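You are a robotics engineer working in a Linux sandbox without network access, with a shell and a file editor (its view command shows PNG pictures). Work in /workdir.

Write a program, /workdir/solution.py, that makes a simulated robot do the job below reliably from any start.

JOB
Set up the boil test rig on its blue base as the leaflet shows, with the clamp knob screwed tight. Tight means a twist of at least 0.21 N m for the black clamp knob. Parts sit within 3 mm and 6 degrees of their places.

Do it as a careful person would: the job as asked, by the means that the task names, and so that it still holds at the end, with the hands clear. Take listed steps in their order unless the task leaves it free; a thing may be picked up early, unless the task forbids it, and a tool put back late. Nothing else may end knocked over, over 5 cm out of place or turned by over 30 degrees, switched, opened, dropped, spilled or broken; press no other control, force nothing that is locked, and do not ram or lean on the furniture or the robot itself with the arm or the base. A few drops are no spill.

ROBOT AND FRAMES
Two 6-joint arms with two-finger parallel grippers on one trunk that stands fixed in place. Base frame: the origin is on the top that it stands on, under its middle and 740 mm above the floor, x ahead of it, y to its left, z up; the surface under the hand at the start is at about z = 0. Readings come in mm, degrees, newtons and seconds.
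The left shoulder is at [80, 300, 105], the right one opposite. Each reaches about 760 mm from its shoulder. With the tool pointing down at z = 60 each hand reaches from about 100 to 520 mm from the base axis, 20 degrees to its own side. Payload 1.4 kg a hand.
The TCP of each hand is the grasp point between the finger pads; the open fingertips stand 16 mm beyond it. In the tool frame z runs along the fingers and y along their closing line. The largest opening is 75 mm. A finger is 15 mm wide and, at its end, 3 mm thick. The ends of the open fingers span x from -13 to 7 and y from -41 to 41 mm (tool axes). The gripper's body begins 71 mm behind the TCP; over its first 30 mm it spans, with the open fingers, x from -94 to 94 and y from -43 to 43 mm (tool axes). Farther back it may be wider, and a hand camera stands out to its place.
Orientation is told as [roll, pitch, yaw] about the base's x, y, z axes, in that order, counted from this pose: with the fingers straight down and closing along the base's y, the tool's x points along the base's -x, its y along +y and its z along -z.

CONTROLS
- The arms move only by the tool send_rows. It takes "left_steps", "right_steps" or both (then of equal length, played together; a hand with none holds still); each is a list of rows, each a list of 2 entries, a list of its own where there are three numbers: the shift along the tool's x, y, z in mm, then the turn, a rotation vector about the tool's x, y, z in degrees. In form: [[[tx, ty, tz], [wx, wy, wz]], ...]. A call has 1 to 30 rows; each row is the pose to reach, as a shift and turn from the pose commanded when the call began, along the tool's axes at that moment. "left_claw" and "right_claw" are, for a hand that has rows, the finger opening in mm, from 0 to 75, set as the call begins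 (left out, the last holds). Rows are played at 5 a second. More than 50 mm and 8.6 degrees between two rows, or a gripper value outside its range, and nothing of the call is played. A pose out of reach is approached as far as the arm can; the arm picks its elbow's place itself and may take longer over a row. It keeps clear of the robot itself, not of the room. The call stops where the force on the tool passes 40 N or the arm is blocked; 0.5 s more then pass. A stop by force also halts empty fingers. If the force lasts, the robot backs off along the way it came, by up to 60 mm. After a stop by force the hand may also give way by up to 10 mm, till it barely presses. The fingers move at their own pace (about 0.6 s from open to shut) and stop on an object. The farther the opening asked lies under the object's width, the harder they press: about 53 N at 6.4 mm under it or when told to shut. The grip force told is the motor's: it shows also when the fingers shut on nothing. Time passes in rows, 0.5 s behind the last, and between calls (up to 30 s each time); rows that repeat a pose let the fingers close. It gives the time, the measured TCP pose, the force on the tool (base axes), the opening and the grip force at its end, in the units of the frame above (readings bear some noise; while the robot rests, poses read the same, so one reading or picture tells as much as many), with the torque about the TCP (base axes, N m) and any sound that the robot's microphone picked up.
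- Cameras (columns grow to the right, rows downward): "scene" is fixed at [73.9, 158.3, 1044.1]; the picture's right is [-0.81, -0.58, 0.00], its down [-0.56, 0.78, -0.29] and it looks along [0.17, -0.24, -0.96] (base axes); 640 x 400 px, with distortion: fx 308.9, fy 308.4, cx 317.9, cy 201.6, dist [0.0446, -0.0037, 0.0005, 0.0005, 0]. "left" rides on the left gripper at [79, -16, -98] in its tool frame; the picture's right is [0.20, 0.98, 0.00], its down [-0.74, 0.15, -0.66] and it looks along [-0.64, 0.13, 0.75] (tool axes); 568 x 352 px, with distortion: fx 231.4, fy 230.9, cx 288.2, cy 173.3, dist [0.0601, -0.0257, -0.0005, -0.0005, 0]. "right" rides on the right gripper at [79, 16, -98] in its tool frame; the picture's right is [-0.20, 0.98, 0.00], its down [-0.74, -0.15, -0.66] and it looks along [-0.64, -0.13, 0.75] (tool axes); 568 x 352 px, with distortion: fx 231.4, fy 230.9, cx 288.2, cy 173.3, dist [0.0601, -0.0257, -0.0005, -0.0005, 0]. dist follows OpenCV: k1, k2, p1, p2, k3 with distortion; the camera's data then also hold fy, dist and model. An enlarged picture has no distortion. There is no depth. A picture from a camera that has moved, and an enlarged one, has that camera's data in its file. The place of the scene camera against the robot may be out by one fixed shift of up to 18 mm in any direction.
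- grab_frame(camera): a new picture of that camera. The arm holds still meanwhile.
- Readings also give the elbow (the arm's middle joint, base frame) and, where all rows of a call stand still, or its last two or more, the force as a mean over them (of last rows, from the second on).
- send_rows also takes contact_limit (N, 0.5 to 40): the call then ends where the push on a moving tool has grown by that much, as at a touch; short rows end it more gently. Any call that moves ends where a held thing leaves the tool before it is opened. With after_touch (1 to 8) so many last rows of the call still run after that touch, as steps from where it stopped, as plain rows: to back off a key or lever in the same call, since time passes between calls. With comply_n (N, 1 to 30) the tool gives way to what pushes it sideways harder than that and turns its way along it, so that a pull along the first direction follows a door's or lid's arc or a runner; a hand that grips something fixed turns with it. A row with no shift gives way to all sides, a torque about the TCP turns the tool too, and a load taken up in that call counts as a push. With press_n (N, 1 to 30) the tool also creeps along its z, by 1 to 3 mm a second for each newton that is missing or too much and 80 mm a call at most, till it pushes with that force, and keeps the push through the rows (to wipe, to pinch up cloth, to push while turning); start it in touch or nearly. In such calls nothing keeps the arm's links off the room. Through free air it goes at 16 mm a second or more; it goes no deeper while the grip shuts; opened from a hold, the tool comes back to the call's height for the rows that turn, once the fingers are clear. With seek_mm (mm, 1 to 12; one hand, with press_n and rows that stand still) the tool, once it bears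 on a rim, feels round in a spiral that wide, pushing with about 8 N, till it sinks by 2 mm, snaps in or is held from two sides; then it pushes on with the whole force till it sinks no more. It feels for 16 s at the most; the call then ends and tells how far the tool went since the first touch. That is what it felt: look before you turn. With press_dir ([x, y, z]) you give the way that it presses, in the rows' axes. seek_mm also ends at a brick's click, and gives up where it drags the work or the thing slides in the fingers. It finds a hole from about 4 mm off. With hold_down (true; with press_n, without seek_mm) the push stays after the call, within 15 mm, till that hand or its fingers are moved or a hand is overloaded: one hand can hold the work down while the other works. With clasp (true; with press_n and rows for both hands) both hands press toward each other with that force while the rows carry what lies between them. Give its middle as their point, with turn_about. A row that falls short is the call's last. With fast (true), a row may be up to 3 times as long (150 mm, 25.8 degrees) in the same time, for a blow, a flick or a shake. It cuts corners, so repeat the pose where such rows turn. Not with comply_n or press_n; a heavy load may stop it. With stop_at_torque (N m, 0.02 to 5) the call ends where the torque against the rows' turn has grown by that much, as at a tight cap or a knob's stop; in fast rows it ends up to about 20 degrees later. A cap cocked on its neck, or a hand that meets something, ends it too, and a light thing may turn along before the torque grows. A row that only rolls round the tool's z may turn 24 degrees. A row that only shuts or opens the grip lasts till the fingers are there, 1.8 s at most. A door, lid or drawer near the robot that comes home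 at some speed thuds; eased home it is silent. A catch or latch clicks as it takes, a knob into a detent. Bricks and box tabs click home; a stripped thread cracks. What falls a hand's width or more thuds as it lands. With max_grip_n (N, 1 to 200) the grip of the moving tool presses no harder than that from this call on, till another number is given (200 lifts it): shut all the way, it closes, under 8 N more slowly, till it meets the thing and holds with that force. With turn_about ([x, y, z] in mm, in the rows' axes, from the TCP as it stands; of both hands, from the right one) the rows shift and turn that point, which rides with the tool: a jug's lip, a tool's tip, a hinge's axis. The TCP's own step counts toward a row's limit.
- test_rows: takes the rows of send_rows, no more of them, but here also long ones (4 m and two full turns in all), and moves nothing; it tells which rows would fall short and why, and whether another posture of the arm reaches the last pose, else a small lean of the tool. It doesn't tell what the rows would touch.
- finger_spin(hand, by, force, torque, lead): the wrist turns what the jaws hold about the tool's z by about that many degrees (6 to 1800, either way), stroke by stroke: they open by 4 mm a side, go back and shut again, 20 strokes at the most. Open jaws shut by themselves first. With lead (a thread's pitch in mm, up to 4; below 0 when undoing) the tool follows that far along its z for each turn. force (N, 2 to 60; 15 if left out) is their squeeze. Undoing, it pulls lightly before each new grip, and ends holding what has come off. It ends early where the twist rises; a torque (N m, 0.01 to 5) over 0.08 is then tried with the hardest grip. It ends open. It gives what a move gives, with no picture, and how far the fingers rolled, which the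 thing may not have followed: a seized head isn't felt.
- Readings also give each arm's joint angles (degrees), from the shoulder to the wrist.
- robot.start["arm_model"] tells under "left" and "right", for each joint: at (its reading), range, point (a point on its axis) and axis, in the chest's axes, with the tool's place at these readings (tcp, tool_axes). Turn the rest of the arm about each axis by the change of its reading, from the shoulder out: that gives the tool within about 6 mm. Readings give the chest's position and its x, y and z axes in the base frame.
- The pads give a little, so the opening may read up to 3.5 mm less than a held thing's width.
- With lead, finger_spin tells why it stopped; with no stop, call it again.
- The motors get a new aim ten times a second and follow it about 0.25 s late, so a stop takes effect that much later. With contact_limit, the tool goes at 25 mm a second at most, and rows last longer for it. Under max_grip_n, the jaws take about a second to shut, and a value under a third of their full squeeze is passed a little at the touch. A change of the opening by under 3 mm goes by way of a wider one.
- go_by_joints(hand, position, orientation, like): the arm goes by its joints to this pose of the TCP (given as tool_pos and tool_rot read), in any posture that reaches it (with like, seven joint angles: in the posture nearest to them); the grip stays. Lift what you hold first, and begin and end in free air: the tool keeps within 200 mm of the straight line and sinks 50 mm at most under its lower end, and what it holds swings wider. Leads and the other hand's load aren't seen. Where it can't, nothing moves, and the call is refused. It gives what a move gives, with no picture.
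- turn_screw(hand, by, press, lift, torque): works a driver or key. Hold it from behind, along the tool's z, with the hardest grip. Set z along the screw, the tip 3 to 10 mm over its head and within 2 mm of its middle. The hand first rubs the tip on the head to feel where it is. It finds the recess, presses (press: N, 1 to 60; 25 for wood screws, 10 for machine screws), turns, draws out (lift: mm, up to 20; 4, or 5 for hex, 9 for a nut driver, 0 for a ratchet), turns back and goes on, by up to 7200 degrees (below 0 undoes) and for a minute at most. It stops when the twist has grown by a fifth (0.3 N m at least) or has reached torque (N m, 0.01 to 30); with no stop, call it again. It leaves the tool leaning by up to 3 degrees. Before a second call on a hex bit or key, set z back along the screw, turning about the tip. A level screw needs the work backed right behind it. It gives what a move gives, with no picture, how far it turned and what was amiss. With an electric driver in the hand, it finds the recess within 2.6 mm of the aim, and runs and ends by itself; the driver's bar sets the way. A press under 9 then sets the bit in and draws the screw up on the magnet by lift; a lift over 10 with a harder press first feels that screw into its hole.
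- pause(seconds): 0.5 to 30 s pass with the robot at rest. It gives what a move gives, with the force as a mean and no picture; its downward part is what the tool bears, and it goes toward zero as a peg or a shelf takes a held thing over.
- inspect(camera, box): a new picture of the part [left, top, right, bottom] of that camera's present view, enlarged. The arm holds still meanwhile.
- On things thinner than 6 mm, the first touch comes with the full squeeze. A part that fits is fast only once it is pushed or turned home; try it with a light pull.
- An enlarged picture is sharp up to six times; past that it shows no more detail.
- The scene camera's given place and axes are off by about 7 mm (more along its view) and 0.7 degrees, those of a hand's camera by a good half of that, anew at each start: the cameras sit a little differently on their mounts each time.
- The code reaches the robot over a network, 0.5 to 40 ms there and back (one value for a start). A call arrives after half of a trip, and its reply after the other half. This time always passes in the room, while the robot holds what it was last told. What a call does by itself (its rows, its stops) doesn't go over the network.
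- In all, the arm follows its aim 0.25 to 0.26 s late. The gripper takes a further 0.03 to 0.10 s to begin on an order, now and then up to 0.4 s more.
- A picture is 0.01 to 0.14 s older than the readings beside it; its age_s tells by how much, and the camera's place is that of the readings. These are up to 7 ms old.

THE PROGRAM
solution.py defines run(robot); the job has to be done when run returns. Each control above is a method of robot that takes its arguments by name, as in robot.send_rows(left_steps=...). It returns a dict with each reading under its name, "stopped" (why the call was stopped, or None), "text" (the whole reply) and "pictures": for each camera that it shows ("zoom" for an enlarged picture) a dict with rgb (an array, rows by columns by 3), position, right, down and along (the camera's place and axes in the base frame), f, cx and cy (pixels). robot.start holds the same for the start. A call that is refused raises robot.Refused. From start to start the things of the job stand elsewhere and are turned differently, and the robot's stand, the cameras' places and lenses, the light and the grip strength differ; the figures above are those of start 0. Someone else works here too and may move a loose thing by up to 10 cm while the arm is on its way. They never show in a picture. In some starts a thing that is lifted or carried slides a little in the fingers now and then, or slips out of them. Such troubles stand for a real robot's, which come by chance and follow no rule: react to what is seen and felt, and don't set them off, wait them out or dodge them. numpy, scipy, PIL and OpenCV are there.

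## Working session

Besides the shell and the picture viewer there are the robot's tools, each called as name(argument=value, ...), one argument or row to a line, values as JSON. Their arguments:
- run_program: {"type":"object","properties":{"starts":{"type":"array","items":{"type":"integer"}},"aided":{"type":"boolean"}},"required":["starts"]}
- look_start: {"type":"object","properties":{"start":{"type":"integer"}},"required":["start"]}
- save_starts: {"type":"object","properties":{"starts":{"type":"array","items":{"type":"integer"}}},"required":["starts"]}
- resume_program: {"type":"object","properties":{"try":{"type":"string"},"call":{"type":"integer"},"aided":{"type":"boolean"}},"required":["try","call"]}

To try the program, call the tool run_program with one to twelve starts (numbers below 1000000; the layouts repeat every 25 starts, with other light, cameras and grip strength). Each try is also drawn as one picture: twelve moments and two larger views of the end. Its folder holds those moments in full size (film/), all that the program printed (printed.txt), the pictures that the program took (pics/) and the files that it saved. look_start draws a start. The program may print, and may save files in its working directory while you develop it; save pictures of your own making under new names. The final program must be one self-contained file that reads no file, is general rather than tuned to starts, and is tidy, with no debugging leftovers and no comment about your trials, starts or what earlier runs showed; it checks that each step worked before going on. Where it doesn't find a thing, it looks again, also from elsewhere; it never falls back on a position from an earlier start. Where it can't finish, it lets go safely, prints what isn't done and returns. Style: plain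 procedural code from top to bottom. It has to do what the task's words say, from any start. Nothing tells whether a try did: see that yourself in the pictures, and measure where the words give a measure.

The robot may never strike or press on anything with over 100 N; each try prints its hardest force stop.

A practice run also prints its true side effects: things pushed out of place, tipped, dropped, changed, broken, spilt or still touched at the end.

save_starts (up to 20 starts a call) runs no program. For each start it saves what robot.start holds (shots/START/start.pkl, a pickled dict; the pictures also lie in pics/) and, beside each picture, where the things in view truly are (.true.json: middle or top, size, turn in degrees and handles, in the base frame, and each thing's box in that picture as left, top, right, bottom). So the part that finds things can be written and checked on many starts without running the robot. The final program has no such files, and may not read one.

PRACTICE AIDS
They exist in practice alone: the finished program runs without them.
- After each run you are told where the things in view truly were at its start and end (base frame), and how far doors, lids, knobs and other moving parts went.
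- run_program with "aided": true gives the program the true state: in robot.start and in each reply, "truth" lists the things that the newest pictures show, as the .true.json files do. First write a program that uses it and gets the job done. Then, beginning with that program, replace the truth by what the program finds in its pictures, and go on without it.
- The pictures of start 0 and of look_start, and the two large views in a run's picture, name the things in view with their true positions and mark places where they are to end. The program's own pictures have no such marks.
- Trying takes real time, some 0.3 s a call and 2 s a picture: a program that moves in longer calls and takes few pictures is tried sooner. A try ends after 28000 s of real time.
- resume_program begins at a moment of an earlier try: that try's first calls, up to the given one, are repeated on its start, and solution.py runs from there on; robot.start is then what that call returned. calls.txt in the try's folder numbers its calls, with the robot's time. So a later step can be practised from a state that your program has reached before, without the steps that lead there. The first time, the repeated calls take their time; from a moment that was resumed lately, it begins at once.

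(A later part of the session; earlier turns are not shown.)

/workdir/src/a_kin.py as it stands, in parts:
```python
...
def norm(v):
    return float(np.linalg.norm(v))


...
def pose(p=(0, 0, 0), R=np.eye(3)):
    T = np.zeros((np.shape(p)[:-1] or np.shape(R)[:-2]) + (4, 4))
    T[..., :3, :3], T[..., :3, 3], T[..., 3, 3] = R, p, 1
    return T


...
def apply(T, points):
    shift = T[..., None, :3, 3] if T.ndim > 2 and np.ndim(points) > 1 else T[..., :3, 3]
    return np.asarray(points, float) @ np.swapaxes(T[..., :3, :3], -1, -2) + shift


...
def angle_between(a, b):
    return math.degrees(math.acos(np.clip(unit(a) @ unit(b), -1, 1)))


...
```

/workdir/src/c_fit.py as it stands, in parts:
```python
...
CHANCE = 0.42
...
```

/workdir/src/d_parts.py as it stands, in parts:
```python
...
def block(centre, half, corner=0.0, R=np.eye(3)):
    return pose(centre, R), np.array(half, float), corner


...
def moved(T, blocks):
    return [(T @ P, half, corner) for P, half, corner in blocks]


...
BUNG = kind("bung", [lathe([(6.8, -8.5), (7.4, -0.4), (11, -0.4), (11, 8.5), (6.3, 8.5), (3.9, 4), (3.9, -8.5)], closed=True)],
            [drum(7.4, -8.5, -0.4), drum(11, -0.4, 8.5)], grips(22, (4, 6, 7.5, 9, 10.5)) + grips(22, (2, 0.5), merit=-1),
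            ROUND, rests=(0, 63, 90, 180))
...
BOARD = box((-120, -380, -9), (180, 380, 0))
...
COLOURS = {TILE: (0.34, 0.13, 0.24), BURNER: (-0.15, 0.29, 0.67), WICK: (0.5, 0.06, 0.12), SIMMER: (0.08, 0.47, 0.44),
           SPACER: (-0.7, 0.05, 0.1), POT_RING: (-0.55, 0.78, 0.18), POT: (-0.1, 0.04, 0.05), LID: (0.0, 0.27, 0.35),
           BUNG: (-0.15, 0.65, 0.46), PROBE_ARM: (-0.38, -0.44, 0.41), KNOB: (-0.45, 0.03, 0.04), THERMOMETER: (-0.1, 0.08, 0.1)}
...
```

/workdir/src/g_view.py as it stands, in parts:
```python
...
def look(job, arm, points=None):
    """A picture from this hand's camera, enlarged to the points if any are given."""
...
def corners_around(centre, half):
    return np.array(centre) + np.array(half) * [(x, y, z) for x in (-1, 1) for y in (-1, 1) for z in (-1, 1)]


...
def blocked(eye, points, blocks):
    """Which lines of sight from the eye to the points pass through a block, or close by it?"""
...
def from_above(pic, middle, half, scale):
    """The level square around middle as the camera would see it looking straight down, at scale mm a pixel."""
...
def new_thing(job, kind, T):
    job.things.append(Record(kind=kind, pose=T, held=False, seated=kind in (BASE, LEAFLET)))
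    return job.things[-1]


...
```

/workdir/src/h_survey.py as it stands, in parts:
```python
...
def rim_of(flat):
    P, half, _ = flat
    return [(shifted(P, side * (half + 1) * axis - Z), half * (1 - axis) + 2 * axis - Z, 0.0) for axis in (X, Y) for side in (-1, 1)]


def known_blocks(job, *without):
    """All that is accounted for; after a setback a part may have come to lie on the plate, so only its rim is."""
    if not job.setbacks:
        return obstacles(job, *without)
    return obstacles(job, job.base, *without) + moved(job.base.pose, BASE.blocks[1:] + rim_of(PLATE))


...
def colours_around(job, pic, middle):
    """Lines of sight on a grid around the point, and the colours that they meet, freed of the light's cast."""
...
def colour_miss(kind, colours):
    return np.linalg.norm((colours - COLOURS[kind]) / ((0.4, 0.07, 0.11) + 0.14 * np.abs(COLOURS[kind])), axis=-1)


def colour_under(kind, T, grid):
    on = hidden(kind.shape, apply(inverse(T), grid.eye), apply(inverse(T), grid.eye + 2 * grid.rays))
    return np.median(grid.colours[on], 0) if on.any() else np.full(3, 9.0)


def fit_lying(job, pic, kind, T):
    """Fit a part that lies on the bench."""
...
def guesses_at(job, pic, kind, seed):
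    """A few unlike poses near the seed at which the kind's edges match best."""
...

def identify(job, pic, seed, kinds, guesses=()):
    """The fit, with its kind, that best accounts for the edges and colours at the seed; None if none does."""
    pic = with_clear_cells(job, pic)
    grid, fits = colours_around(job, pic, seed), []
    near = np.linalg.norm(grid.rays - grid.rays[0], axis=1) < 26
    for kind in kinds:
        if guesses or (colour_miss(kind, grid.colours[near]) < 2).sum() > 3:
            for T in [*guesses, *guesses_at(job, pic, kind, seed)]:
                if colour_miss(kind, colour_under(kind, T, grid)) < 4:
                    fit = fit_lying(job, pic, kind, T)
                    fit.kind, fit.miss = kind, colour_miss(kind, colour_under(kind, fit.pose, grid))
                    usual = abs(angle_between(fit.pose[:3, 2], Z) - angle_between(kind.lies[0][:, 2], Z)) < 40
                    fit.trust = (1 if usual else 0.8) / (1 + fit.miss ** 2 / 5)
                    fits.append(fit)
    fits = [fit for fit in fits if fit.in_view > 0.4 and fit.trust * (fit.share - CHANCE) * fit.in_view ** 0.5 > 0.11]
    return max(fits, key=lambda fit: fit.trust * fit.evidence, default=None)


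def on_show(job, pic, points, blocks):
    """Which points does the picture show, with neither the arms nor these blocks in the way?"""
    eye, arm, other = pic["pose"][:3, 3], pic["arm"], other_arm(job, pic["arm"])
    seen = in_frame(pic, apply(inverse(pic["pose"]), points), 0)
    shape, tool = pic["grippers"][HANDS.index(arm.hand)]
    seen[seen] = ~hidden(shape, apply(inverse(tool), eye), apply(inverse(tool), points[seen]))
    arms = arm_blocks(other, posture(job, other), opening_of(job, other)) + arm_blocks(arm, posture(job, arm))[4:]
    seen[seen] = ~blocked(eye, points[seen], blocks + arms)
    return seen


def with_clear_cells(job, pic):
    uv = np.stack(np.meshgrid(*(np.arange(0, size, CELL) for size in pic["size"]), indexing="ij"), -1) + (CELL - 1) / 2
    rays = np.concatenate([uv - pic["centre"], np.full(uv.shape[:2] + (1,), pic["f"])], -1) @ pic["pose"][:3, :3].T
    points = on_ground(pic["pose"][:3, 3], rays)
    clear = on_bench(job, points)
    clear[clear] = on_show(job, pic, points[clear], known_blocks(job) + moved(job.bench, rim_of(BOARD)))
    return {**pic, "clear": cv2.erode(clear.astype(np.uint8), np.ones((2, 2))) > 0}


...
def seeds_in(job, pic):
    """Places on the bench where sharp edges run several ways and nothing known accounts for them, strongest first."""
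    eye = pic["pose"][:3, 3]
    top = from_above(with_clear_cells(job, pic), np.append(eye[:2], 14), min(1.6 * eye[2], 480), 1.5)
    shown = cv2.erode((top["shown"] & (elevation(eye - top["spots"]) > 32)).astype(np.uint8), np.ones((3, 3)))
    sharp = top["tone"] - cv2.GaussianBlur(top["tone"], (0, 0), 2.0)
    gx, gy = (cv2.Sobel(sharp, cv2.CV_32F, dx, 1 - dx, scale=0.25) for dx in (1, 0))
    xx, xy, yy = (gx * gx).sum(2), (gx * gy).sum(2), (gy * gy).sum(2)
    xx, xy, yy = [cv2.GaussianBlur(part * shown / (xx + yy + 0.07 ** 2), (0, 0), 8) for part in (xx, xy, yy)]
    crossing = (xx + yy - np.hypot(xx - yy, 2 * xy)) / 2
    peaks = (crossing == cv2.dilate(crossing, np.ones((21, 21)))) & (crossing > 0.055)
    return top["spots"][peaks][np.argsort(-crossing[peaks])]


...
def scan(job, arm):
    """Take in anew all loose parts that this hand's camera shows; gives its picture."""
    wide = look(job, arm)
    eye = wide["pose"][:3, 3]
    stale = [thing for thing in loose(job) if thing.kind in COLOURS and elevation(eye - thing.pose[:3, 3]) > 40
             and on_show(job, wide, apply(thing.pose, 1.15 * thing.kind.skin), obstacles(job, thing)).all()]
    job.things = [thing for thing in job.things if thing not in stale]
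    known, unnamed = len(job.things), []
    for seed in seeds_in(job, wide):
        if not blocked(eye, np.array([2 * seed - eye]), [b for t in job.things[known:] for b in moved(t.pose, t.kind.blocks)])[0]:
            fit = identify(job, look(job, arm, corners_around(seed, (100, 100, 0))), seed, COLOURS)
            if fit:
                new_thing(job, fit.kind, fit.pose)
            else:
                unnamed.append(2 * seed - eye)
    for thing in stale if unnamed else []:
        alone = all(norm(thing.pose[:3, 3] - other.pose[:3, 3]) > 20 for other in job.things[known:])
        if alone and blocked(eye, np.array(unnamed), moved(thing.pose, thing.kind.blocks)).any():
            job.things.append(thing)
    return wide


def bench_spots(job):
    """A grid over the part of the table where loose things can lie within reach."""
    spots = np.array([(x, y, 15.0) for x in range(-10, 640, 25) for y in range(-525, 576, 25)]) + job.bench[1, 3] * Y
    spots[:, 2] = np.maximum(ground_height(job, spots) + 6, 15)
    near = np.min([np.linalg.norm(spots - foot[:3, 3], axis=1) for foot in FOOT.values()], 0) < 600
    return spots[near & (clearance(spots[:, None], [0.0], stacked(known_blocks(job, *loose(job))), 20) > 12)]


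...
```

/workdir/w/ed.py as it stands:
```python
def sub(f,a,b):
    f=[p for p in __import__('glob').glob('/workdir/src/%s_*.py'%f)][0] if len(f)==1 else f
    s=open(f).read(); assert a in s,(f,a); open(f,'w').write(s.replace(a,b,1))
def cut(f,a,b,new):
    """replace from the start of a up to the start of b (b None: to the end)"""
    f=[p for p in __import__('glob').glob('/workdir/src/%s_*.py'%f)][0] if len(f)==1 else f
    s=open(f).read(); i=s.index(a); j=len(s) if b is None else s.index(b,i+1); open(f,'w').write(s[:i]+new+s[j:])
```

```bash
cd /workdir/w && python - <<'EOF'
exec(open('ed.py').read())
cut('h','def identify(','def on_show(','''def identify(job, arm, seed, kinds):
    """Look closely at the seed; gives the fit, with its kind, that best accounts for the edges and colours there, or None."""
    pic = with_clear_cells(job, look(job, arm, corners_around(seed, (100, 100, 0))), rim_of(BOARD))
    grid, fits = colours_around(job, pic, seed), []
    near = np.linalg.norm(grid.rays - grid.rays[0], axis=1) < 26
    for kind in kinds:
        if (colour_miss(kind, grid.colours[near]) < 2).sum() > 3:
            for T in guesses_at(job, pic, kind, seed):
                if colour_miss(kind, colour_under(kind, T, grid)) < 4:
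                    fit = fit_lying(job, pic, kind, T)
                    fit.kind, fit.miss = kind, colour_miss(kind, colour_under(kind, fit.pose, grid))
                    usual = abs(angle_between(fit.pose[:3, 2], Z) - angle_between(kind.lies[0][:, 2], Z)) < 40
                    fit.trust = (1 if usual else 0.8) / (1 + fit.miss ** 2 / 5)
                    fits.append(fit)
    fits = [fit for fit in fits if fit.in_view > (0.3 if fit.kind is BUNG else 0.4) and fit.trust * (fit.share - CHANCE) * fit.in_view ** 0.5 > 0.11]
    return max(fits, key=lambda fit: fit.trust * fit.evidence, default=None)


''')
sub('h','def with_clear_cells(job, pic):\n','def with_clear_cells(job, pic, board_parts):\n')
sub('h','known_blocks(job) + moved(job.bench, rim_of(BOARD)))','known_blocks(job) + moved(job.bench, board_parts))')
sub('h','''    top = from_above(with_clear_cells(job, pic), np.append''','''    corners = [block(corner, (5, 5, 4)) for corner in corners_around(BOARD[0][:3, 3], BOARD[1] * (1, 1, 0))[::2]]
    top = from_above(with_clear_cells(job, pic, corners), np.append''')
cut('h','    known, unnamed = len(job.things), []','def bench_spots','''    known, unnamed = len(job.things), []
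    for seed in seeds_in(job, wide):
        if not blocked(eye, np.array([2 * seed - eye]), [b for t in job.things[known:] for b in moved(t.pose, t.kind.blocks)])[0]:
            fit = identify(job, arm, seed, COLOURS)
            if fit:
                new_thing(job, fit.kind, fit.pose)
            else:
                unnamed.append(2 * seed - eye)
    for thing in stale:
        if all(norm(thing.pose[:3, 3] - other.pose[:3, 3]) > (120 if other.kind is thing.kind else 20) for other in job.things[known:]):
            fit = identify(job, arm, apply(thing.pose, thing.kind.middle), [thing.kind])
            if fit:
                new_thing(job, fit.kind, fit.pose)
            elif blocked(eye, np.reshape(unnamed, (-1, 3)), moved(thing.pose, thing.kind.blocks)).any():
                job.things.append(thing)
    return wide


''')
EOF
sed -n 140,272p ../src/g_view.py; cat ../src/i_plan.py
```

```text
    blue, shown = top["tone"][..., 2] - top["tone"][..., 0], top["shown"] & (np.abs(top["spots"][..., 0] - 370) < 330)
    blue[~shown] = np.median(blue[shown])
    u, v = np.meshgrid(np.arange(-150, 151, 6), np.arange(150, -151, -6))
    guesses = []
    for yaw in range(0, 180, 12):
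        c, s = heading(yaw)[:2]
        out = np.maximum(np.abs(c * u + s * v) - 67, np.abs(c * v - s * u) - 100)
        inside, around = out < 0, (out > 0) & (out < 28)
        score = cv2.filter2D(blue, -1, (inside / inside.sum() - around / around.sum()).astype(np.float32))
        guesses.append((score.max(), *top["spots"].reshape(-1, 3)[score.argmax(), :2], yaw))
    fits = [fit_base([pic], pose((x, y, BOARD_TOP), turn(Z * (yaw + flip))), 14)
            for _, x, y, yaw in sorted(guesses)[-3:] for flip in (0, 90, 180, 270)]
    best = max(fits, key=lambda fit: fit.share)
    return best.pose if best.share > 0.56 else None


def add_sighting(job, pic, T, told):
    """Keep where a picture showed the base, and work out anew the arms' errors and the base's place."""
    doubt = np.linalg.inv(told + held_by(20, 5)) + np.diag([0.5] * 3 + [0.12] * 3) ** 2
    pic["arm"].sightings.append((pic["joints"], inverse(pic["pose"]) @ T, np.linalg.cholesky(np.linalg.inv(doubt)).T))
    arms = [arm for arm in job.arms.values() if arm.sightings]
    data = [[np.array(column) for column in zip(*arm.sightings)] for arm in arms]
    middle = BENCH["middle"]

    def misses(x):
        base, seen_off, usual_off = pose((*x[:2], BOARD_TOP), turn(Z * x[2])), [], []
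        for arm, error, (q, seen, weight) in zip(arms, x[3:].reshape(len(arms), -1), data):
            off = inverse(camera_pose(arm, error, q) @ seen) @ base
            seen_off.append((weight @ np.hstack([apply(off, middle) - middle, rotvec_of(off[:, :3, :3])])[..., None])[..., 0])
            tips_off = true_tool(arm, error, WORK_POSTURES) - chain(FOOT[arm.hand], WORK_POSTURES)[-1]
            usual_off += [(error - USUAL_ERROR) / ERROR_SPREAD, tips_off[:, :3, 3].ravel() / 4]
        return np.concatenate([np.vstack(seen_off).ravel()] + usual_off)

    x = np.concatenate([job.base.pose[:2, 3], [bearing(job.base.pose[:3, 0])], *(arm.error for arm in arms)])
    count = sum(len(arm.sightings) for arm in arms)
    for round_number in range(5):
        miss = misses(x)
        slopes = np.column_stack([misses(x + 0.01 * step) - miss for step in np.eye(len(x))]) / 0.01
        weight = np.ones(len(miss))
        if round_number > 1:
            weight[:6 * count] = np.repeat(1 / np.sqrt(1 + (miss[:6 * count].reshape(-1, 6) ** 2).mean(1) / 2), 6)
        x -= np.linalg.lstsq(slopes * weight[:, None], miss * weight, rcond=None)[0]
    job.bench = job.base.pose = pose((*x[:2], BOARD_TOP), turn(Z * x[2]))
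    for arm, error in zip(arms, x[3:].reshape(len(arms), -1)):
        arm.error = error


def find_base(job):
    """Look over the bench from high up, from one place after another, till the blue base shows."""
    for x, y in ((320, 0), (320, 250), (320, -250), (200, 0), (450, 0)):
        middle = np.array([x, y, 0.0])

        def liking(arm, q, eyes):
            lowest = np.minimum(eyes[:, 2], chain(arm.foot, q)[-1][:, 2, 3])
            return elevation(eyes - middle) / 30 - (lowest < 320) * 9 - (eyes[:, 0] > 330) * 9

        arm = take_view(job, best_views(job, list(job.arms.values()), corners_around(middle, (130, 280, 0)), liking, margin=40))
        T = spot_base(look(job, arm))
        if T is not None:
            job.bench = pose((*T[:2, 3], BOARD_TOP), turn(Z * bearing(T[:3, 0])))
            job.base = new_thing(job, BASE, job.bench)
            return arm
    raise Trouble("the blue base was not found")


def calibrate(job, arm, wanted=7):
    """See the base from postures as unlike as can be, first from safely high up."""
    for _ in range(2 * wanted):
        known = len(arm.sightings)
        if known >= wanted:
            return
        points = apply(job.base.pose, [(x, y, 5) for x in (-75, 75) for y in (-108, 108)] + [(*POST, 100), (*POST, 180)])

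        def liking(_, q, eyes):
            ways, tips = eyes - points[:4].mean(0), chain(arm.foot, q)[-1][:, :3, 3]
            fresh = np.min([np.linalg.norm((q - seen) / (25, 25, 25, 25, 35, 70), axis=1) for seen in arm.visited] or [0], 0)
            risky = (tips[:, 2] < (300 if known < 2 else 170)) | (tips[:, 0] > job.base.pose[0, 3] + 110) | (wrist_reach(q) < 160)
            return np.minimum(fresh, 3) * 0.6 - np.abs(np.linalg.norm(ways, axis=1) - 330) / 250 - (elevation(ways) < 32) * 3 - risky * 9

        take_view(job, best_views(job, [arm], points, liking, job.base, margin=40 if known < 2 else 22, checks=6))
        arm.visited.append(posture(job, arm))
        rest(job, 2.0 if known < 3 else 0.5)
        pics = [look(job, arm, points.mean(0) + (1.6 if known < 2 else 1.15) * (points - points.mean(0))), look(job, arm)]
        fit = fit_base(pics, job.base.pose, pics[0]["f"] * (0.22 if known < 2 else 0.05))
        if fit.share > 0.56:
            add_sighting(job, pics[0], fit.pose, fit.told)
            job.wide_views += pics[1:] if known >= 2 else []
    if len(arm.sightings) < 4:
        raise Trouble(f"the {arm.hand} camera could not be calibrated")


def find_leaflet(job):
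    """Try the sheet's outline all along the back of the board; unless it is found, all that strip is avoided."""
    sights, level = sights_of(job, job.wide_views), held_by((15, 15, 1), (0.3, 0.3, 2))
    starts = [job.base.pose @ pose((200, y, -BOARD_TOP)) for y in range(-300, 301, 30)]
    best = max((fit_pose(LEAFLET.shape, T, sights, level, (16, 8, 3), 120) for T in starts), key=lambda fit: fit.evidence)
    if best.share > 0.48:
        job.leaflet = new_thing(job, LEAFLET, best.pose)


def new_thing(job, kind, T):
    job.things.append(Record(kind=kind, pose=T, held=False, seated=kind in (BASE, LEAFLET)))
    return job.things[-1]


def new_job(robot):
    arms = {}
    for hand, side in zip(HANDS, (1, -1)):
        shot, aim = robot.start["pictures"][hand], joint_reading(hand, robot.start)
        C = pose(shot["position"], Rotation.from_matrix(np.column_stack([shot["right"], shot["down"], shot["along"]])).as_matrix())
        arms[hand] = Record(hand=hand, aim=aim, way=np.zeros(6), slack=np.zeros(6), foot=FOOT[hand], error=USUAL_ERROR.copy(), sightings=[], visited=[],
                            given_mount=inverse(chain(FOOT[hand], aim)[-1]) @ C,
                            lens={key: picture_of(shot)[key] for key in ("f", "centre", "size")}, bulge=shot["dist"][0],
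                            home=np.array([side * 5.0, -36, 12, 66, 0, 0]), meant=None, barred=[], load=None, hold=None, rig=None)
        fingers, palm = hand_balls(arms[hand], WIDEST)
        arms[hand].hull = np.vstack([fingers[::3], palm[:-9], palm[-1] - [0, 0, 0, 6]]).astype(np.float32)
    return Record(robot=robot, reading=robot.start, arms=arms, dice=np.random.default_rng(0), things=[], base=None, bench=None, leaflet=None, wide_views=[],
                  mounted=[], at_rest=True, stopped=None, last_place=None, stops=[], direct=True, setbacks=0, leeway=1.0)


def park_arms(job):
    """Turn the arms' homes away from the rig."""
    for arm in job.arms.values():
        side = np.sign(arm.foot[1, 3])
        arm.home[0] = side * np.interp(side * job.base.pose[1, 3], (-60, 180), (0, 50))


def raise_hands(job):
    """Lean each arm back from where it stands, which lifts its hand, and then fold it."""
    for arm in job.arms.values():
        q = posture(job, arm)
        play(job, arm, paced(arm, np.linspace(q, q - [0, 22, 0, 0, 0, 0], 80), 40, 7))
        go_home(job, arm)


# ---------------------------------------------------------------- choosing holds
# A part is taken and set down along an upright line. Where no one hold serves both its place and its seat, it is
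# set down on the bench another way round and taken again.

LEANS = np.arange(-180, 180, 7.5)
TAKE_GAP, RELEASE_GAP = 13.0, 6.0
BENCH_RISES = np.array([45.0, 25, 12, 0])
REGRIP_COST = 4.0


def holds_of(arm, kind):
    """All ways to hold a kind: the tool's pose in the part's frame, the width between the pads, and a cost."""
    if arm.hand not in kind.holds:
        found = []
        for point, way, width, merit in kind.grips:
            axes = way @ np.array([tool_axes(0, lean) for lean in LEANS])
            tools = pose(point - axes @ PINCH, axes)
            fingers, palm = (clearance(apply(tools, balls[:, :3]), balls[:, 3], stacked(kind.blocks), 8) for balls in hand_balls(arm, width + 4))
            found += [(tool, width, -merit) for tool in tools[(fingers > 0.3) & (palm > 6)]]
        kind.holds[arm.hand] = Record(**dict(zip(("tools", "widths", "costs"), map(np.array, zip(*found)))))
    return kind.holds[arm.hand]


def upward(tools):
    """The way that is nearest to straight up and lies along the pads."""
    closing = tools[..., :3, 1]
    return unit(Z - closing[..., 2:] * closing)


def strain(arm, q, width, spread, stacks):
    """How awkward and how tight these postures are: nothing at best, endless where they cannot be had.

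    The stacks are what lies under the hand, what the open hand must keep clear of, and what the shut fingers must.
    """
    (fingers, palm), shut = hand_balls(arm, min(width + spread, WIDEST)), hand_balls(arm, width)[0]
    under, around = (arm_clearance(arm, q, [fingers, palm + [0, 0, 0, 2]], stack, enough) for stack, enough in zip(stacks, (3, 6)))
    around = np.minimum(around, 2 * clearance(apply(chain(arm.foot, q)[-1], shut[:, :3]), shut[:, 3], stacks[2], 3) + 1)
    room = room_of(arm, q)
    cost = (np.interp(room, (0.5, 4, 8, 16), (9, 3, 1, 0)) + np.interp(under, (-1, 1, 3), (6, 0.8, 0))
            + np.interp(around, (-3, 0, 2, 6), (24, 6, 1.5, 0)) + np.interp(wrist_reach(q), (80, 170), (1.5, 0))
            + np.interp(np.abs(q[:, 4]), (45, 75), (0, 1.5)))
    return np.where((room > 0.5) & (under > -1) & (around > -3), cost, np.inf)


def ways_at(job, arm, thing, holds, T, rises=BENCH_RISES, spread=TAKE_GAP, drop=0, slant=0.5, stroke=0):
    """For each hold, the best way to have the thing at T or at a pose just like it: cost, tool pose, and the rise left over.

    A round thing may be asked to turn clockwise from there by so many degrees of stroke.
    """
    other = other_arm(job, arm)
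    around = obstacles(job, thing) + arm_blocks(other, other.home, NARROW)
    stacks = stacked(supports(job)), stacked(around + (moved(T, thing.kind.blocks) if spread == TAKE_GAP else [])), stacked(around)
    tools = T @ thing.kind.same[:, None] @ holds.tools
    costs, left = np.full(tools.shape[:2], np.inf), np.zeros(tools.shape[:2])
    upright = (np.abs(tools[..., 2, 1]) < slant) & (tools[..., 2, 2] < 0.1)
    for width in np.unique(holds.widths):
        i, k = np.nonzero(upright & (holds.widths == width))
        q = solve_joints(arm.foot, shifted(tools[i, k, None], rises[:, None] * upward(tools[i, k, None])))
        camera = apply(tools[i, k], arm.given_mount[:3, 3])[:, 2]
        near = (joint_room(q[:, rises >= drop]) > 0.5).all(1) & (camera + drop > 20)
        if near.any():
            i, k, q = i[near], k[near], q[near]
            along = strain(arm, q.reshape(-1, 6), width, spread, stacks).reshape(len(q), -1)
            worst = np.maximum.accumulate(along, 1) + np.where(rises <= drop, 0.08 * rises.clip(0), np.inf)
            lean = np.degrees(np.arctan2(-tools[i, k, 2, 0], -tools[i, k, 2, 2]))
            costs[i, k] = worst.min(1) + np.abs(lean - 22) / 60 + 3 * np.abs(tools[i, k, 2, 1])
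            left[i, k] = rises[worst.argmin(1)]
    costs = np.max([np.roll(costs, k, 0) for k in range(1 + stroke * ROUND // 360)], 0)
    best = costs.argmin(0), np.arange(len(holds.widths))
    return Record(costs=costs[best], tools=tools[best], left=left[best])


def receiver(job, step):
    return next(thing for thing in job.things if thing.seated and thing.kind is step.onto)


def place_of(job, step):
    """Where the step's part belongs for now; till it is clamped, the pot ring droops with all that it bears."""
    if step.kind not in (POT, LID, BUNG):
        return job.base.pose @ step.place
    level = job.base.pose @ PLACES[POT_RING]
    ring = next(thing for thing in job.mounted if thing.kind is POT_RING)
    droop = rotvec_of((inverse(level) @ ring.pose)[:3, :3]) * Y
    return level @ pose(R=turn(droop)) @ inverse(PLACES[POT_RING]) @ step.place


def seat_of(job, step):
    """Where the step's part goes in the thing that takes it; within the play that it has there, toward its true place."""
    on, place = receiver(job, step).pose @ step.seat, place_of(job, step)
    way = (place[:3, 3] - on[:3, 3]) * [1, 1, 0]
    return pose(on[:3, 3] + unit(way) * min(norm(way), 0.6), place[:3, :3])


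def ways_to_seat(job, arm, thing, holds, step):
    """As ways_at, along the whole way in; a hold far to the side of what goes in is of no use here."""
    rises = np.unique(np.r_[0:step.drop + 1:4, 8:step.entry + 10:16, step.entry + 26])[::-1].astype(float)
    ways = ways_at(job, arm, thing, holds, seat_of(job, step), rises, RELEASE_GAP, step.drop)
    ways.costs[np.linalg.norm(apply(holds.tools, PINCH)[:, :2], axis=1) > 60] = np.inf
    return ways


def free_places(job, thing, turns):
    """The thing in these turns on level bench, at a few spots that have room around them."""
    kind, stack, spots = thing.kind, stacked(obstacles(job, thing)), bench_spots(job)
    liking = clearance(spots[:, None], [0.0], stack, kind.radius + 45) - np.abs(spots[:, 0] - 270) / 5 - np.abs(spots[:, 1]) / 8
    liking += job.dice.uniform(0, 6 * job.setbacks, len(spots)) - 100 * (np.abs(beyond(job, spots, BOARD).max(1)) < 25)
    places = []
    for _ in range(8):
        spot = spots[liking.argmax()]
        liking -= 1000 * (np.linalg.norm(spots - spot, axis=1) < 100)
        poses = settled(job, kind, pose(spot - turns @ kind.middle, turns), spot + 1e5 * Z)
        skins = apply(poses, kind.skin)
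        places += list(poses[(np.ptp(ground_height(job, skins), axis=1) < 0.5) & (clearance(skins, [0.0], stack, 20) > 14)])
    return places


def rate_stops(job, thing, onward):
    """Poses at which to let the thing go on the bench, each with what it costs to go on from there, cheapest first.

    It may be let go tilted, to tip into its rest: a little if it can lie on its side, steeply if it is flat and lies wrong.
    """
    kind, stops = thing.kind, []
    tips = [(12, 0)] if kind not in FLAT else [(40, 0), (58, 0), (58, 18), (66, 36), (66, 56)] if thing.pose[2, 2] < 0.5 else []
    turns = kind.lies[::4][kind.lies[::4, 2, 2] > (0.9 if kind in FLAT else -0.1)]
    axes = [heading(h) for h in range(0, 360, 30 if len(kind.same) >= ROUND else 90)]
    for T in free_places(job, thing, turns) if kind is not SCREEN else []:
        cost = min((ways_at(job, arm, thing, holds_of(arm, kind), T, slant=0.1).costs + holds_of(arm, kind).costs + costs).min()
                   for arm, costs in onward.items())
        cost = REGRIP_COST + min(cost, 25 + abs(T[1, 3]) / 100 + job.dice.uniform(0, 3))
        stops.append((cost, T))
        for angle, rise in tips:
            tilted = np.array([T @ pose(R=turn(axis * angle)) for axis in axes if abs(T[2, :3] @ axis) < 0.1])
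            stops += [(cost + 1 + (angle + 2 * rise) / 24, S) for S in shifted(settled(job, kind, tilted, T[:3, 3] + 1e5 * Z), rise * Z)]
    return sorted(stops, key=lambda stop: stop[0])


def best_stop(job, arm, thing, holds, limit=np.inf):
    """The cheapest of the rated stops that one of the holds can reach, if under the limit: cost, hold and tool pose."""
    best = limit, None, None
    for cost, T in job.stops:
        if cost + holds.costs.min(initial=np.inf) < best[0]:
            ways = ways_at(job, arm, thing, holds, T, slant=0.8 if thing.kind in FLAT and T[2, 2] < 0.9 else 0.1)
            totals = cost + holds.costs + ways.costs
            if totals.min() < best[0]:
                best = totals.min(), totals.argmin(), ways.tools[totals.argmin()]
    return best


def plan_take(job, thing, step, in_place):
    """The arm, the tool's pose and the width with which to take the thing, on to its seat or to a stop on the bench.

    In place, it is at its seat already and only has to be set right.
    """
    options, onward, best = [], {}, Record(cost=np.inf)
    for arm in job.arms.values():
        holds = holds_of(arm, thing.kind)
        taking = ways_at(job, arm, thing, holds, thing.pose)
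        onward[arm] = np.zeros(len(holds.costs)) if in_place else ways_to_seat(job, arm, thing, holds, step).costs
        taking.costs += job.dice.uniform(0, min(job.setbacks, 5) / 2, len(taking.costs))
        eyes = apply(taking.tools, arm.given_mount[:3, 3]) + 20 * Z
        taking.costs += 3 * blocked(apply(thing.pose, thing.kind.middle), eyes, obstacles(job, thing))
        able = np.isfinite(taking.costs)
        options.append((arm, taking.tools[able], onward[arm][able],
                        Record(tools=holds.tools[able], widths=holds.widths[able], costs=(holds.costs + taking.costs)[able])))
    for arm, tools, seating, holds in options:
        for tool, width, cost in zip(tools, holds.widths, holds.costs + seating):
            if cost < best.cost:
                best = Record(arm=arm, tool=tool, width=width, cost=cost, direct=True, in_place=in_place)
    job.stops = rate_stops(job, thing, onward) if best.cost > 2.5 * REGRIP_COST and not in_place else []
    for arm, tools, _, holds in options:
        cost, k, _ = best_stop(job, arm, thing, holds, best.cost)
        if k is not None:
            best = Record(arm=arm, tool=tools[k], width=holds.widths[k], cost=cost, direct=False, in_place=False)
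    if best.cost == np.inf:
        raise Trouble(f"there is no way to take the {thing.kind.name}")
    return best
```

```bash
cd /workdir/w && python - <<'EOF'
exec(open('ed.py').read())
sub('h','> (120 if other.kind is thing.kind else 20) for other','> 20 for other')
sub('h','''    fits = [fit for fit in fits if fit.in_view > (0.3 if fit.kind is BUNG else 0.4) and fit.trust * (fit.share - CHANCE) * fit.in_view ** 0.5 > 0.11]
''','''    fits = [fit for fit in fits if fit.in_view > min(fit.kind.radius / 45, 0.4) and fit.trust * (fit.share - CHANCE) * fit.in_view ** 0.5 > 0.11]
''')
EOF
cat v29.py; (time python v29.py 1 16 > o1.txt 2>&1) & python v29.py 8 21 > o2.txt 2>&1; wait; cat o1.txt o2.txt | cut -c1-260
```

```text
exec(open('dev.py').read())
XS=pickle.load(open('errs.pkl','rb'))
def base_of(s):
    for k in range(s%25,30,25):
      for f in glob.glob(f'/workdir/shots/{k}/pics/000_*.true.json'):
        for t in json.load(open(f))['things']:
            if t['name']=='blue rig base': return pose((*t['centre'][:2],9))
    for k in range(s%25,30,25):
      for f in glob.glob(f'/workdir/shots/{k}/pics/000_*.true.json'):
        for t in json.load(open(f))['things']:
            if t['name']=='boil test rig board': return pose((t['centre'][0]-30,t['centre'][1],9))
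    c=min((t['centre'] for t in truth(s) if t['kind']=='draft screen'),key=lambda c:c[1]); return pose((c[0]-111,c[1]-175,9))
LEAF={s:(T[1,3]-base_of(s)[1,3]) for s,T in pickle.load(open('leaf.pkl','rb')).items()}
def layout(s):
    job=new_job(Fake(s)); B=base_of(s); job.base=new_thing(job,BASE,B); job.bench=B; job.leaflet=new_thing(job,LEAFLET,B@pose((205,LEAF.get(s,-30),-9)))
    for i,a in enumerate(job.arms.values()): a.error=XS[(2*s+i)%6]
    park_arms(job) if 'park_arms' in globals() else 0
    for t in truth(s):
        k=K[t['kind']]
        if k is SCREEN: continue
        R=turn(Z*t['yaw'])@turn(X*(0 if t['tilt']<45 else t['tilt']))
        T=settled(job,k,pose(t['centre']-R@k.middle,R),t['centre']+1e5*Z); new_thing(job,k,T)
    for T in HOLDERS: new_thing(job,SCREEN,B@T)
    return job
def safe(job,t,st):
    if len(loose(job,st.kind))<2: return 0
    try: return plan_take(job,t,st,False).cost
    except Trouble: return 99
def lean_of(T): return math.degrees(math.atan2(-T[2,0],-T[2,2]))
if __name__=='__main__':
  for s in map(int,sys.argv[1:]):
    job=layout(s); out=[]
    for st in LEAFLET_STEPS:
        th=loose(job,st.kind); t0=time.time()
        if not th: th=[new_thing(job,st.kind,pose((200,0,50)))]; out.append(st.kind.name[:5]+' ?')
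        else:
          try:
            th.sort(key=lambda t:safe(job,t,st)); p=plan_take(job,th[0],st,False); G=inverse(th[0].pose)@p.tool
            w=ways_to_seat(job,p.arm,th[0],Record(tools=G[None],widths=np.array([p.width])),st)
            out.append('%s %s%.0f/%.0f'%(st.kind.name[:5],p.arm.hand[0],lean_of(p.tool),p.cost)+('v%d'%w.left[0] if w.left[0] and p.direct else '')+(' V(%.0fs)'%(time.time()-t0) if not p.direct else ''))
          except Trouble as e: out.append(st.kind.name[:5]+' NONE(%.0fs)'%(time.time()-t0))
        th[0].pose=seat_of(job,st); th[0].seated=True; job.mounted.append(th[0])
    print(s,job.base.pose[:2,3].astype(int),'|'.join(out),flush=True)
1 [ 314 -120] heat  l23/3|burne l23/2|wick l23/3|simme l23/1|space r60/3v20|pot r r22/9 V(5s)|space l60/9|pot l30/0|lid r45/4|bung r23/3|probe r-0/11 V(5s)|knob r30/1|therm r-38/4|draft l38/1|draft r53/1
16 [314 -20] heat  l23/3|burne l23/2|wick l23/3|simme r23/1|space r-22/2|pot r r23/6 V(4s)|space r-30/12|pot r45/1|lid l23/3|bung r45/15 V(30s)|probe r23/5 V(7s)|knob ?|therm l-15/2|draft l38/1|draft r68/3
8 [314  80] heat  l23/3|burne l-7/2|wick ?|simme l30/1|space r60/3v20|pot r l45/2|space r45/1|pot l23/0|lid l23/3|bung r30/3|probe l38/1|knob r38/1|therm r8/6 V(6s)|draft l-23/3|draft r60/2
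21 [314 -20] heat  l23/3|burne l23/2|wick l22/3|simme r23/1|space l60/3v20|pot r r-38/4|space r38/13|pot l23/0|lid l-30/6|bung r23/3|probe r45/2|knob r38/1|therm r0/8|draft l38/1|draft l7/5
real	1m39.871s
user	1m37.860s
sys	0m1.417s
```

```bash
cd /workdir && cat src/e_space.py src/f_motion.py
```

```text
# ---------------------------------------------------------------- the robot's body and the room around it
# The robot is a set of balls (x, y, z, radius); all that it must keep clear of is a list of blocks.

def beads(a, b, radius, count):
    return np.column_stack([np.linspace(a, b, count), np.full(count, float(radius))])


FINGER_SECTIONS = np.array([(16, -5, -0.45, 2.25), (-10.6, -29, 0.4, 7.1), (-27, -42, 1.2, 14), (-49, -85, 2.3, 23), (-64, -95, 2.5, 26)])
PINCH = np.array([1.0, 0.0, 10.0])
WIDEST = 75.0


def finger_beads(z):
    back, inner, outer = (np.interp(-z, -FINGER_SECTIONS[:, 0], column) for column in FINGER_SECTIONS.T[1:])
    r = (outer - inner) / 2
    return beads((7 - r, inner + r, z), (back + r, inner + r, z), r, 2 + int((7 - back - 2 * r) / max(1.7 * r, 4.5)))


FINGER_BALLS = np.vstack([finger_beads(z) for z in (14.6, 10, 5, -1, -8, -16, -25, -36, -48, -60)])
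PALM_BALLS = np.vstack([beads((x, -32, -72), (x, 32, -72), 21, 4) for x in (-78, -55, -32, -9)]
                       + [beads((x, -42, -60), (x, 42, -60), 7, 8) for x in (-91, 4)]
                       + [beads((-44, 0, -100), (-44, 0, -190), 33, 4)])
LINK_BALLS = {1: beads((0, 0, 150), (0, 0, 264), 50, 4), 2: beads((5, 0, 50), (215, 0, 60), 47, 6),
              3: np.array([(0, 0, 0, 46), (35, 0, 45, 38), (74, 0, 56, 42), (74, 0, 0, 38.0)])}
MAST = [drum(52, 0, 48, (-5, 0)), drum(40, 48, 130, (-10, 0)), block((-88, 0, 330), (28, 28, 250), 28, turn(-Y * 18.6)),
        box((-220, -90, 560), (-30, 90, 800))]
FOOT_BLOCKS = [box((-40, -102, 0), (38, 102, 7)), drum(46, 0, 150, (6, 0))]
FOOT_ZONE = np.vstack([balls for y in (-300, 300) for balls in (beads((68, y - 79, 38), (68, y + 79, 38), 35, 7), [(60, y, 107, 50)])])
SHOULDER_ZONE = np.array([(-9, 0, 2, 57), (-14, 0, 45, 52), (-10, 0, 90, 48), (0, 0, 135, 45.0)])
TABLE = box((-2000, -2000, -500), (2000, 2000, 0))


def gripper_mesh(opening):
    finger = loft([[(7, opening / 2 + outer, z), (back, opening / 2 + outer, z), (back, opening / 2 + inner, z),
                    (7, opening / 2 + inner, z)] for z, back, inner, outer in FINGER_SECTIONS[::-1]])
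    other = finger[0] * [1, -1, 1], finger[1][:, ::-1]
    return mesh(finger, other, prism([(52, 48, -88), (52, 48, -56)], (-43, 0)), lathe([(30, -200), (30, -88)], (-44, 0), sides=8))


def hand_balls(arm, opening):
    """The fingers, and the palm with its camera, in the tool's frame."""
    finger = FINGER_BALLS + [0, opening / 2, 0, 0]
    camera = arm.given_mount[:3, 3] - 13 * arm.given_mount[:3, 2]
    return [np.vstack([finger, finger * [1, -1, 1, 1]]),
            np.vstack([PALM_BALLS, beads((-14, 0, -120), camera - 8 * Z, 11, 8), [(*camera, 21)]])]


def link_balls(frames):
    return np.concatenate([apply(frames[k], balls[:, :3]) for k, balls in LINK_BALLS.items()], -2), \
        np.concatenate([balls[:, 3] for balls in LINK_BALLS.values()])


def own_clearance(arm, q):
    """How far the hand keeps from the zones round the feet and shoulders that the robot will not enter."""
    frames = chain(arm.foot, q)
    back, balls = inverse(frames[-1]), arm.hull
    zone = np.concatenate([apply(back, FOOT_ZONE[:, :3]), apply(back @ frames[1], SHOULDER_ZONE[:, :3])], -2).astype(np.float32)
    squares = (zone ** 2).sum(-1)[..., None] - 2 * zone @ balls[:, :3].T + (balls[:, :3] ** 2).sum(1)
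    return ((np.sqrt(np.abs(squares)) - balls[:, 3]).min(-1) - np.r_[FOOT_ZONE[:, 3], SHOULDER_ZONE[:, 3]]).min(-1)


def arm_blocks(arm, q, opening=WIDEST):
    """An arm in that posture, as something for the other arm to keep clear of."""
    frames = chain(arm.foot, q)
    half = opening / 2
    palm = [box((-95, -half - 28, -92), (10, half + 28, -30)), box((-45, -half - 15, -30), (8, half + 15, 17)),
            drum(32, -200, -88, (-44, 0)), box((-14, -32, -132), (104, 32, -92))]
    return moved(frames[-1], palm) + [drum(r, p[2] - r, p[2] + r, p[:2]) for p, r in zip(*link_balls(frames))]


def stacked(blocks):
    frames, halves, corners = (np.array(column, np.float32) for column in zip(*blocks))
    return frames[:, :3, 3], frames[:, :3, :3], halves, corners, (np.abs(frames[:, :3, :3]) @ halves[..., None])[..., 0]


def clearance(balls, radii, stack, enough):
    """How far each set of balls (sets x balls x 3) keeps from the stacked blocks, counted up to enough."""
    centres, axes, halves, corners, extents = stack
    balls, radii = balls.astype(np.float32), np.asarray(radii, np.float32)
    low, high = (balls - radii[..., None]).min(1) - enough, (balls + radii[..., None]).max(1) + enough
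    pairs = np.argwhere(((low[:, None] < centres + extents) & (high[:, None] > centres - extents)).all(2))
    least = np.full(len(balls), float(enough))
    for first in range(0, len(pairs), 1000):
        i, k = pairs[first:first + 1000].T
        out = np.abs((balls[i] - centres[k, None]) @ axes[k]) - halves[k, None]
        a, b, up = out[..., 0] + corners[k, None], out[..., 1] + corners[k, None], out[..., 2]
        flat = np.sqrt(np.maximum(a, 0) ** 2 + np.maximum(b, 0) ** 2) + np.minimum(np.maximum(a, b), 0) - corners[k, None]
        far = np.sqrt(np.maximum(flat, 0) ** 2 + np.maximum(up, 0) ** 2) + np.minimum(np.maximum(flat, up), 0)
        np.minimum.at(least, i, (far - radii).min(1))
    return least


def arm_clearance(arm, q, groups, stack, enough):
    """How far the arm and the groups of balls on its tool keep from the blocks, in each posture."""
    frames = chain(arm.foot, q)
    sets = [link_balls(frames)] + [(apply(frames[-1], group[:, :3]), group[:, 3]) for group in groups]
    return np.min([clearance(balls, radii, stack, enough) for balls, radii in sets], 0)


def supports(job):
    return [TABLE] + (moved(job.bench, [BOARD]) if job.base else [])


def obstacles(job, *without):
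    """All that stands on or around the bench, the arms aside."""
    blocks = MAST + [b for arm in job.arms.values() for b in moved(arm.foot, FOOT_BLOCKS)]
    if job.base:
        blocks += moved(job.bench, FURNITURE + ([] if job.leaflet else [LEAFLET_ROOM]))
    return blocks + [b for thing in job.things if not thing.held and thing not in without for b in moved(thing.pose, thing.kind.blocks)]


def other_arm(job, arm):
    return job.arms["left" if arm.hand == "right" else "right"]


# ---------------------------------------------------------------- paths

SWEEP = np.array([7.0, 7.0, 6.0, 4.5, 3.5, 2.5])
MARGIN = 14.0
OVER_LOOSE_PARTS = box((-2000, -2000, -500), (2000, 2000, 62))


def sweep(a, b):
    """About how many millimetres the hand sweeps between two postures."""
    return np.linalg.norm((a - b) * SWEEP, axis=-1)


def find_path(job, arm, start, goal, groups, stack):
    """Postures from start to goal with free straight ways between them, high over the bench; near the ends the margins may be less."""
    ends, stacks = np.array([start, goal]), (stack, stacked([OVER_LOOSE_PARTS]))
    at_ends = np.array([arm_clearance(arm, ends, groups, blocks, MARGIN) for blocks in stacks])
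    least_room = min(2, room_of(arm, ends).min() - 0.5)

    def free(q):
        need = np.minimum((at_ends[:, None] + 0.12 * sweep(q[:, None], ends)).min(2), MARGIN) - 1
        return ([arm_clearance(arm, q, groups, blocks, MARGIN) for blocks in stacks] >= need).all(0) & (room_of(arm, q) >= least_room)

    def passable(a, b):
        return free(np.linspace(a, b, 3 + int(sweep(a, b) / 14))[1:-1]).all()

    if passable(start, goal):
        return ends
    for count in (120, 300):
        mix, tuck = job.dice.uniform(-0.3, 1.3, (count, 1)).clip(0, 1), job.dice.uniform(0, 1, (count, 1)) ** 2
        nodes = start + mix * (goal - start)
        nodes += tuck * (arm.home - nodes) * [0, 1, 1, 0.5, 0.5, 0] + job.dice.normal(size=(count, 6)) * 50 / SWEEP
        nodes = np.clip(nodes, LOWEST + 8, HIGHEST - 8)
        nodes = np.vstack([ends, nodes[free(nodes)]])
        lengths, sound = sweep(nodes[:, None], nodes) + 30, set()
        lengths[0, 1] = lengths[1, 0] = np.inf
        for _ in range(count):
            before = dijkstra(lengths, indices=1, return_predecessors=True)[1]
            if before[0] < 0:
                break
            route = [0]
            while route[-1] != 1:
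                route.append(before[route[-1]])
            for a, b in zip(route, route[1:]):
                if (a, b) not in sound and not passable(nodes[a], nodes[b]):
                    lengths[a, b] = lengths[b, a] = np.inf
                    break
                sound.add((a, b))
            else:
                return nodes[route]
    raise Trouble(f"no free way for the {arm.hand} arm")


# ---------------------------------------------------------------- moving the arms
# The readings are off by what calibration finds: the joints' offsets and their sag, a shift and tilt of the whole
# arm, and the camera's seat. Plans are made in true postures and turned into read ones to be played.

OFFSETS, SAG, FOOT_SEAT, CAMERA_SEAT = slice(0, 6), slice(6, 12), slice(12, 18), slice(18, 24)
USUAL_ERROR = np.array([0.0] * 6 + [0, 0.04, 0.12, 0.3, 0.65, 0] + [0.0] * 12)
ERROR_SPREAD = np.array([0.4, 0.6, 0.8, 3.5, 2, 3] + [0.001, 0.03, 0.05, 0.2, 0.3, 0.001]
                        + [20, 12, 8, 1, 1.5, 1] + [4.0] * 3 + [0.4] * 3)
JOINT_PLAY = np.array([0, 0.16, 0, 0, 0.12, 0])
STICTION = np.array([0.05, 0.12, 0.14, 0.65, 0.5, 0.5])
NARROW = 10.0


def joint_errors(error, q):
    frames = chain(np.eye(4), q)
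    screws = joint_screws(frames)
    load = weight_torques(frames, screws)
    return error[OFFSETS] + error[SAG] * load + JOINT_PLAY * np.tanh(load / 0.05) + np.linalg.inv(screws) @ error[FOOT_SEAT]


def true_tool(arm, error, q):
    return chain(arm.foot, q + joint_errors(error, q))[-1]


def read_joints(job, arm):
    return joint_reading(arm.hand, job.reading)


def tool_pose(job, arm):
    return true_tool(arm, arm.error, read_joints(job, arm))


def posture(job, arm):
    q = read_joints(job, arm)
    return q + joint_errors(arm.error, q)


def as_read(arm, q):
    """The readings at which the arm truly has these postures."""
    goal = chain(arm.foot, q)[-1]
    read = solve_joints(arm.foot @ nudge(arm.error[FOOT_SEAT], np.zeros(3)), goal) - arm.error[OFFSETS]
    for _ in range(3):
        read = np.clip(read, LOWEST - 4, HIGHEST + 4)
        read = solve_joints(arm.foot, goal @ inverse(true_tool(arm, arm.error, read)) @ chain(arm.foot, read)[-1])
    return np.clip(read, LOWEST - 4, HIGHEST + 4)


def room_of(arm, q):
    """The joint room of postures, in truth and as the robot reads them; less near the robot itself and where it once fell short."""
    read = as_read(arm, q)
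    room = np.min([joint_room(q), joint_room(read), np.interp(own_clearance(arm, q), (-20, -4, 4, 26), (-9, 0, 1.3, 16))]
                  + [(sweep(q, barred) - 35) / 4 for barred in arm.barred], 0)
    return np.where(sweep(read + joint_errors(arm.error, read), q) < 2, room, -9)


def opening_of(job, arm):
    return job.reading[arm.hand + "_grip_width"]


def rest(job, seconds=0.5):
    job.reading, job.at_rest = job.robot.pause(seconds=seconds), True


def play(job, arm, aims, claw=None):
    """Send the joints through the aims; tells whether they got through without a stop."""
    options = {} if claw is None else {arm.hand + "_claw": float(np.clip(claw, 0, WIDEST))}
    aims, arm.meant, job.at_rest = np.clip(aims, LOWEST - 1.5, HIGHEST + 1.5), None, False
    aims = np.vstack([np.linspace(arm.aim, aims[0], 2 + int(sweep(arm.aim, aims[0]) / 25))[1:-1], aims])
    for first in range(0, len(aims), 30):
        part = aims[first:first + 30]
        poses = chain(FOOT[arm.hand], np.vstack([arm.aim, part]))[-1]
        rows = [[step[:3, 3].tolist(), rotvec_of(step[:3, :3]).tolist()] for step in inverse(poses[0]) @ poses[1:]]
        job.reading = job.robot.send_rows(**{arm.hand + "_steps": rows}, **options)
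        job.stopped = job.reading["stopped"]
        if job.stopped or "short by" in job.reading["text"]:
            rest(job)
            arm.aim, arm.way, arm.slack = read_joints(job, arm), np.zeros(6), np.zeros(6)
            arm.barred += [] if job.stopped else [posture(job, arm)]
            return False
        arm.aim = part[-1]
    return True


def paced(arm, postures, mm, degrees):
    """Pick aims from a fine run of postures, starting and ending gently, and slowly where the readings' error changes fast."""
    q = as_read(arm, postures)
    poses = chain(np.eye(4), q)[-1]
    turns = np.linalg.norm(rotvec_of(poses[1:, :3, :3] @ np.swapaxes(poses[:-1, :3, :3], 1, 2)), axis=1)
    shifts = np.linalg.norm(np.diff(poses[:, :3, 3], axis=0), axis=1)
    joints, errors = (np.abs(np.diff(values, axis=0)).max(1) for values in (q, postures - q))
    cost = np.cumsum(np.max([shifts / mm, turns / degrees, joints / 9, np.minimum(errors, 1) / 0.6], 0))
    shares = np.cumsum([0.45] + [1.0] * math.ceil(cost[-1] - 0.8) + [0.35])
    return q[[*np.minimum(np.searchsorted(cost, shares / shares[-1] * cost[-1]) + 1, len(q) - 1)[:-1], -1]]


def tool_groups(arm, opening):
    """The balls that ride on the tool, with those of what it holds."""
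    load = [np.column_stack([apply(arm.hold, arm.load.kind.skin), np.full(len(arm.load.kind.skin), 3.0)])] if arm.load else []
    return hand_balls(arm, opening) + load


def transit_stack(job, arm):
    other = other_arm(job, arm)
    load = moved(tool_pose(job, other) @ other.hold, other.load.kind.blocks) if other.load else []
    return stacked(supports(job) + obstacles(job) + arm_blocks(other, posture(job, other), opening_of(job, other)) + load)


def anchor(job, arm):
    """Rows only add up, so the robot's aim can stray from the one kept here; this sets it anew."""
    T = chain(FOOT[arm.hand], arm.aim)[-1]
    angles = Rotation.from_matrix(T[:3, :3] @ TOOL_DOWN).as_euler("xyz", degrees=True)
    try:
        job.reading = job.robot.go_by_joints(hand=arm.hand, position=T[:3, 3].tolist(), orientation=angles.tolist(),
                                             like=job.reading[arm.hand + "_joint angles"])
    except job.robot.Refused:
        arm.aim = read_joints(job, arm)


def forget(job, thing, place, news):
    """The thing is gone; the search for it is to begin at this place."""
    job.things.remove(thing)
    job.last_place = place
    raise Trouble(f"the {thing.kind.name} {news}")


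def lose_load(job, arm):
    thing, arm.load = arm.load, None
    forget(job, thing, apply(tool_pose(job, arm), PINCH) * (1, 1, 0), "slipped out of the fingers")


def check_hold(job, arm):
    if arm.load and opening_of(job, arm) < arm.held_width - 3:
        lose_load(job, arm)


def travel(job, arm, goal, claw=None):
    """Go to a posture through free air, above all that may lie loose."""
    groups = tool_groups(arm, max(opening_of(job, arm), claw or 0))
    route = find_path(job, arm, posture(job, arm), goal, groups, transit_stack(job, arm))
    fine = np.vstack([np.linspace(a, b, 3 + int(sweep(a, b) / 2)) for a, b in zip(route, route[1:])])
    aims = paced(arm, fine, *((30, 6) if arm.load else (40, 7.2)))
    done = play(job, arm, np.vstack([aims, aims[-1]]), claw)
    check_hold(job, arm)
    if not done or sweep(read_joints(job, arm), aims[-1]) > 45:
        arm.aim = read_joints(job, arm)
        raise Trouble(f"the {arm.hand} arm did not get through")
    arm.way = np.clip((route[-1] - route[-2]) / (2 * STICTION), -1, 1)
    if sweep(read_joints(job, arm), arm.aim) > 7.5:
        anchor(job, arm)


def go_home(job, arm):
    if sweep(posture(job, arm), arm.home) > 40:
        travel(job, arm, arm.home)


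def follow(job, arm, path):
    """Move the aim as the joints change along a run of true postures; it keeps its lead, and leaps the stiction of a joint that turns back."""
    aims, aim = [], arm.aim
    for change in np.diff(as_read(arm, path), axis=0):
        way = np.clip(arm.way + change / (0.5 * STICTION), -1, 1)
        aim, arm.way = aim + change + STICTION * (way - arm.way), way
        aims.append(aim)
    return play(job, arm, np.array(aims))


def trace(job, arm, poses):
    """Move the tool as from the first of these poses through the others, wherever it is held to now."""
    return follow(job, arm, solve_joints(arm.foot, np.array(poses)))


def glide(job, arm, T, step=20.0):
    """Steer the tool straight to a true pose, by at most so many millimetres a row.

    Only a part of the last glide's miss is made good, or the soft joints would hunt. A wrist joint that would turn back
    by only a little stays put; the three big joints then bring the pinch, or the foot of what is held, to its place.
    """
    now, point = tool_pose(job, arm), apply(arm.hold, arm.load.kind.foot) if arm.load else PINCH
    if arm.meant is not None:
        now = between(now, true_tool(arm, arm.error, arm.meant), 0.35)
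    shares = np.linspace(0, 1, 1 + max(1, math.ceil(max(np.divide(gap(now, T), (step, min(step / 2.5, 5)))))))
    path = solve_joints(arm.foot, np.array([between(now, T, share) for share in shares]))
    move = path[-1] - path[0]
    spared = np.where((move * arm.way <= 0) & (np.abs(move) < 1.1 * STICTION) & (np.arange(6) > 2), -move, 0)
    slopes = (apply(chain(arm.foot, path[-1] + 0.01 * np.eye(6))[-1], point) - apply(T, point)).T / 0.01
    spared[:3] = -np.linalg.solve(slopes[:, :3], slopes @ spared)
    path += shares[:, None] * spared
    done = follow(job, arm, np.vstack([path, path[-1], path[-1]]))
    arm.meant = as_read(arm, path[-1]) if done else None
    return done


def relax(job, arm):
    """Bring the aim back to the lead that it had in free air, so that the hand presses on nothing."""
    play(job, arm, (read_joints(job, arm) + arm.slack)[None])


def set_claw(job, arm, opening):
    play(job, arm, np.array([arm.aim] * 2), opening)
```

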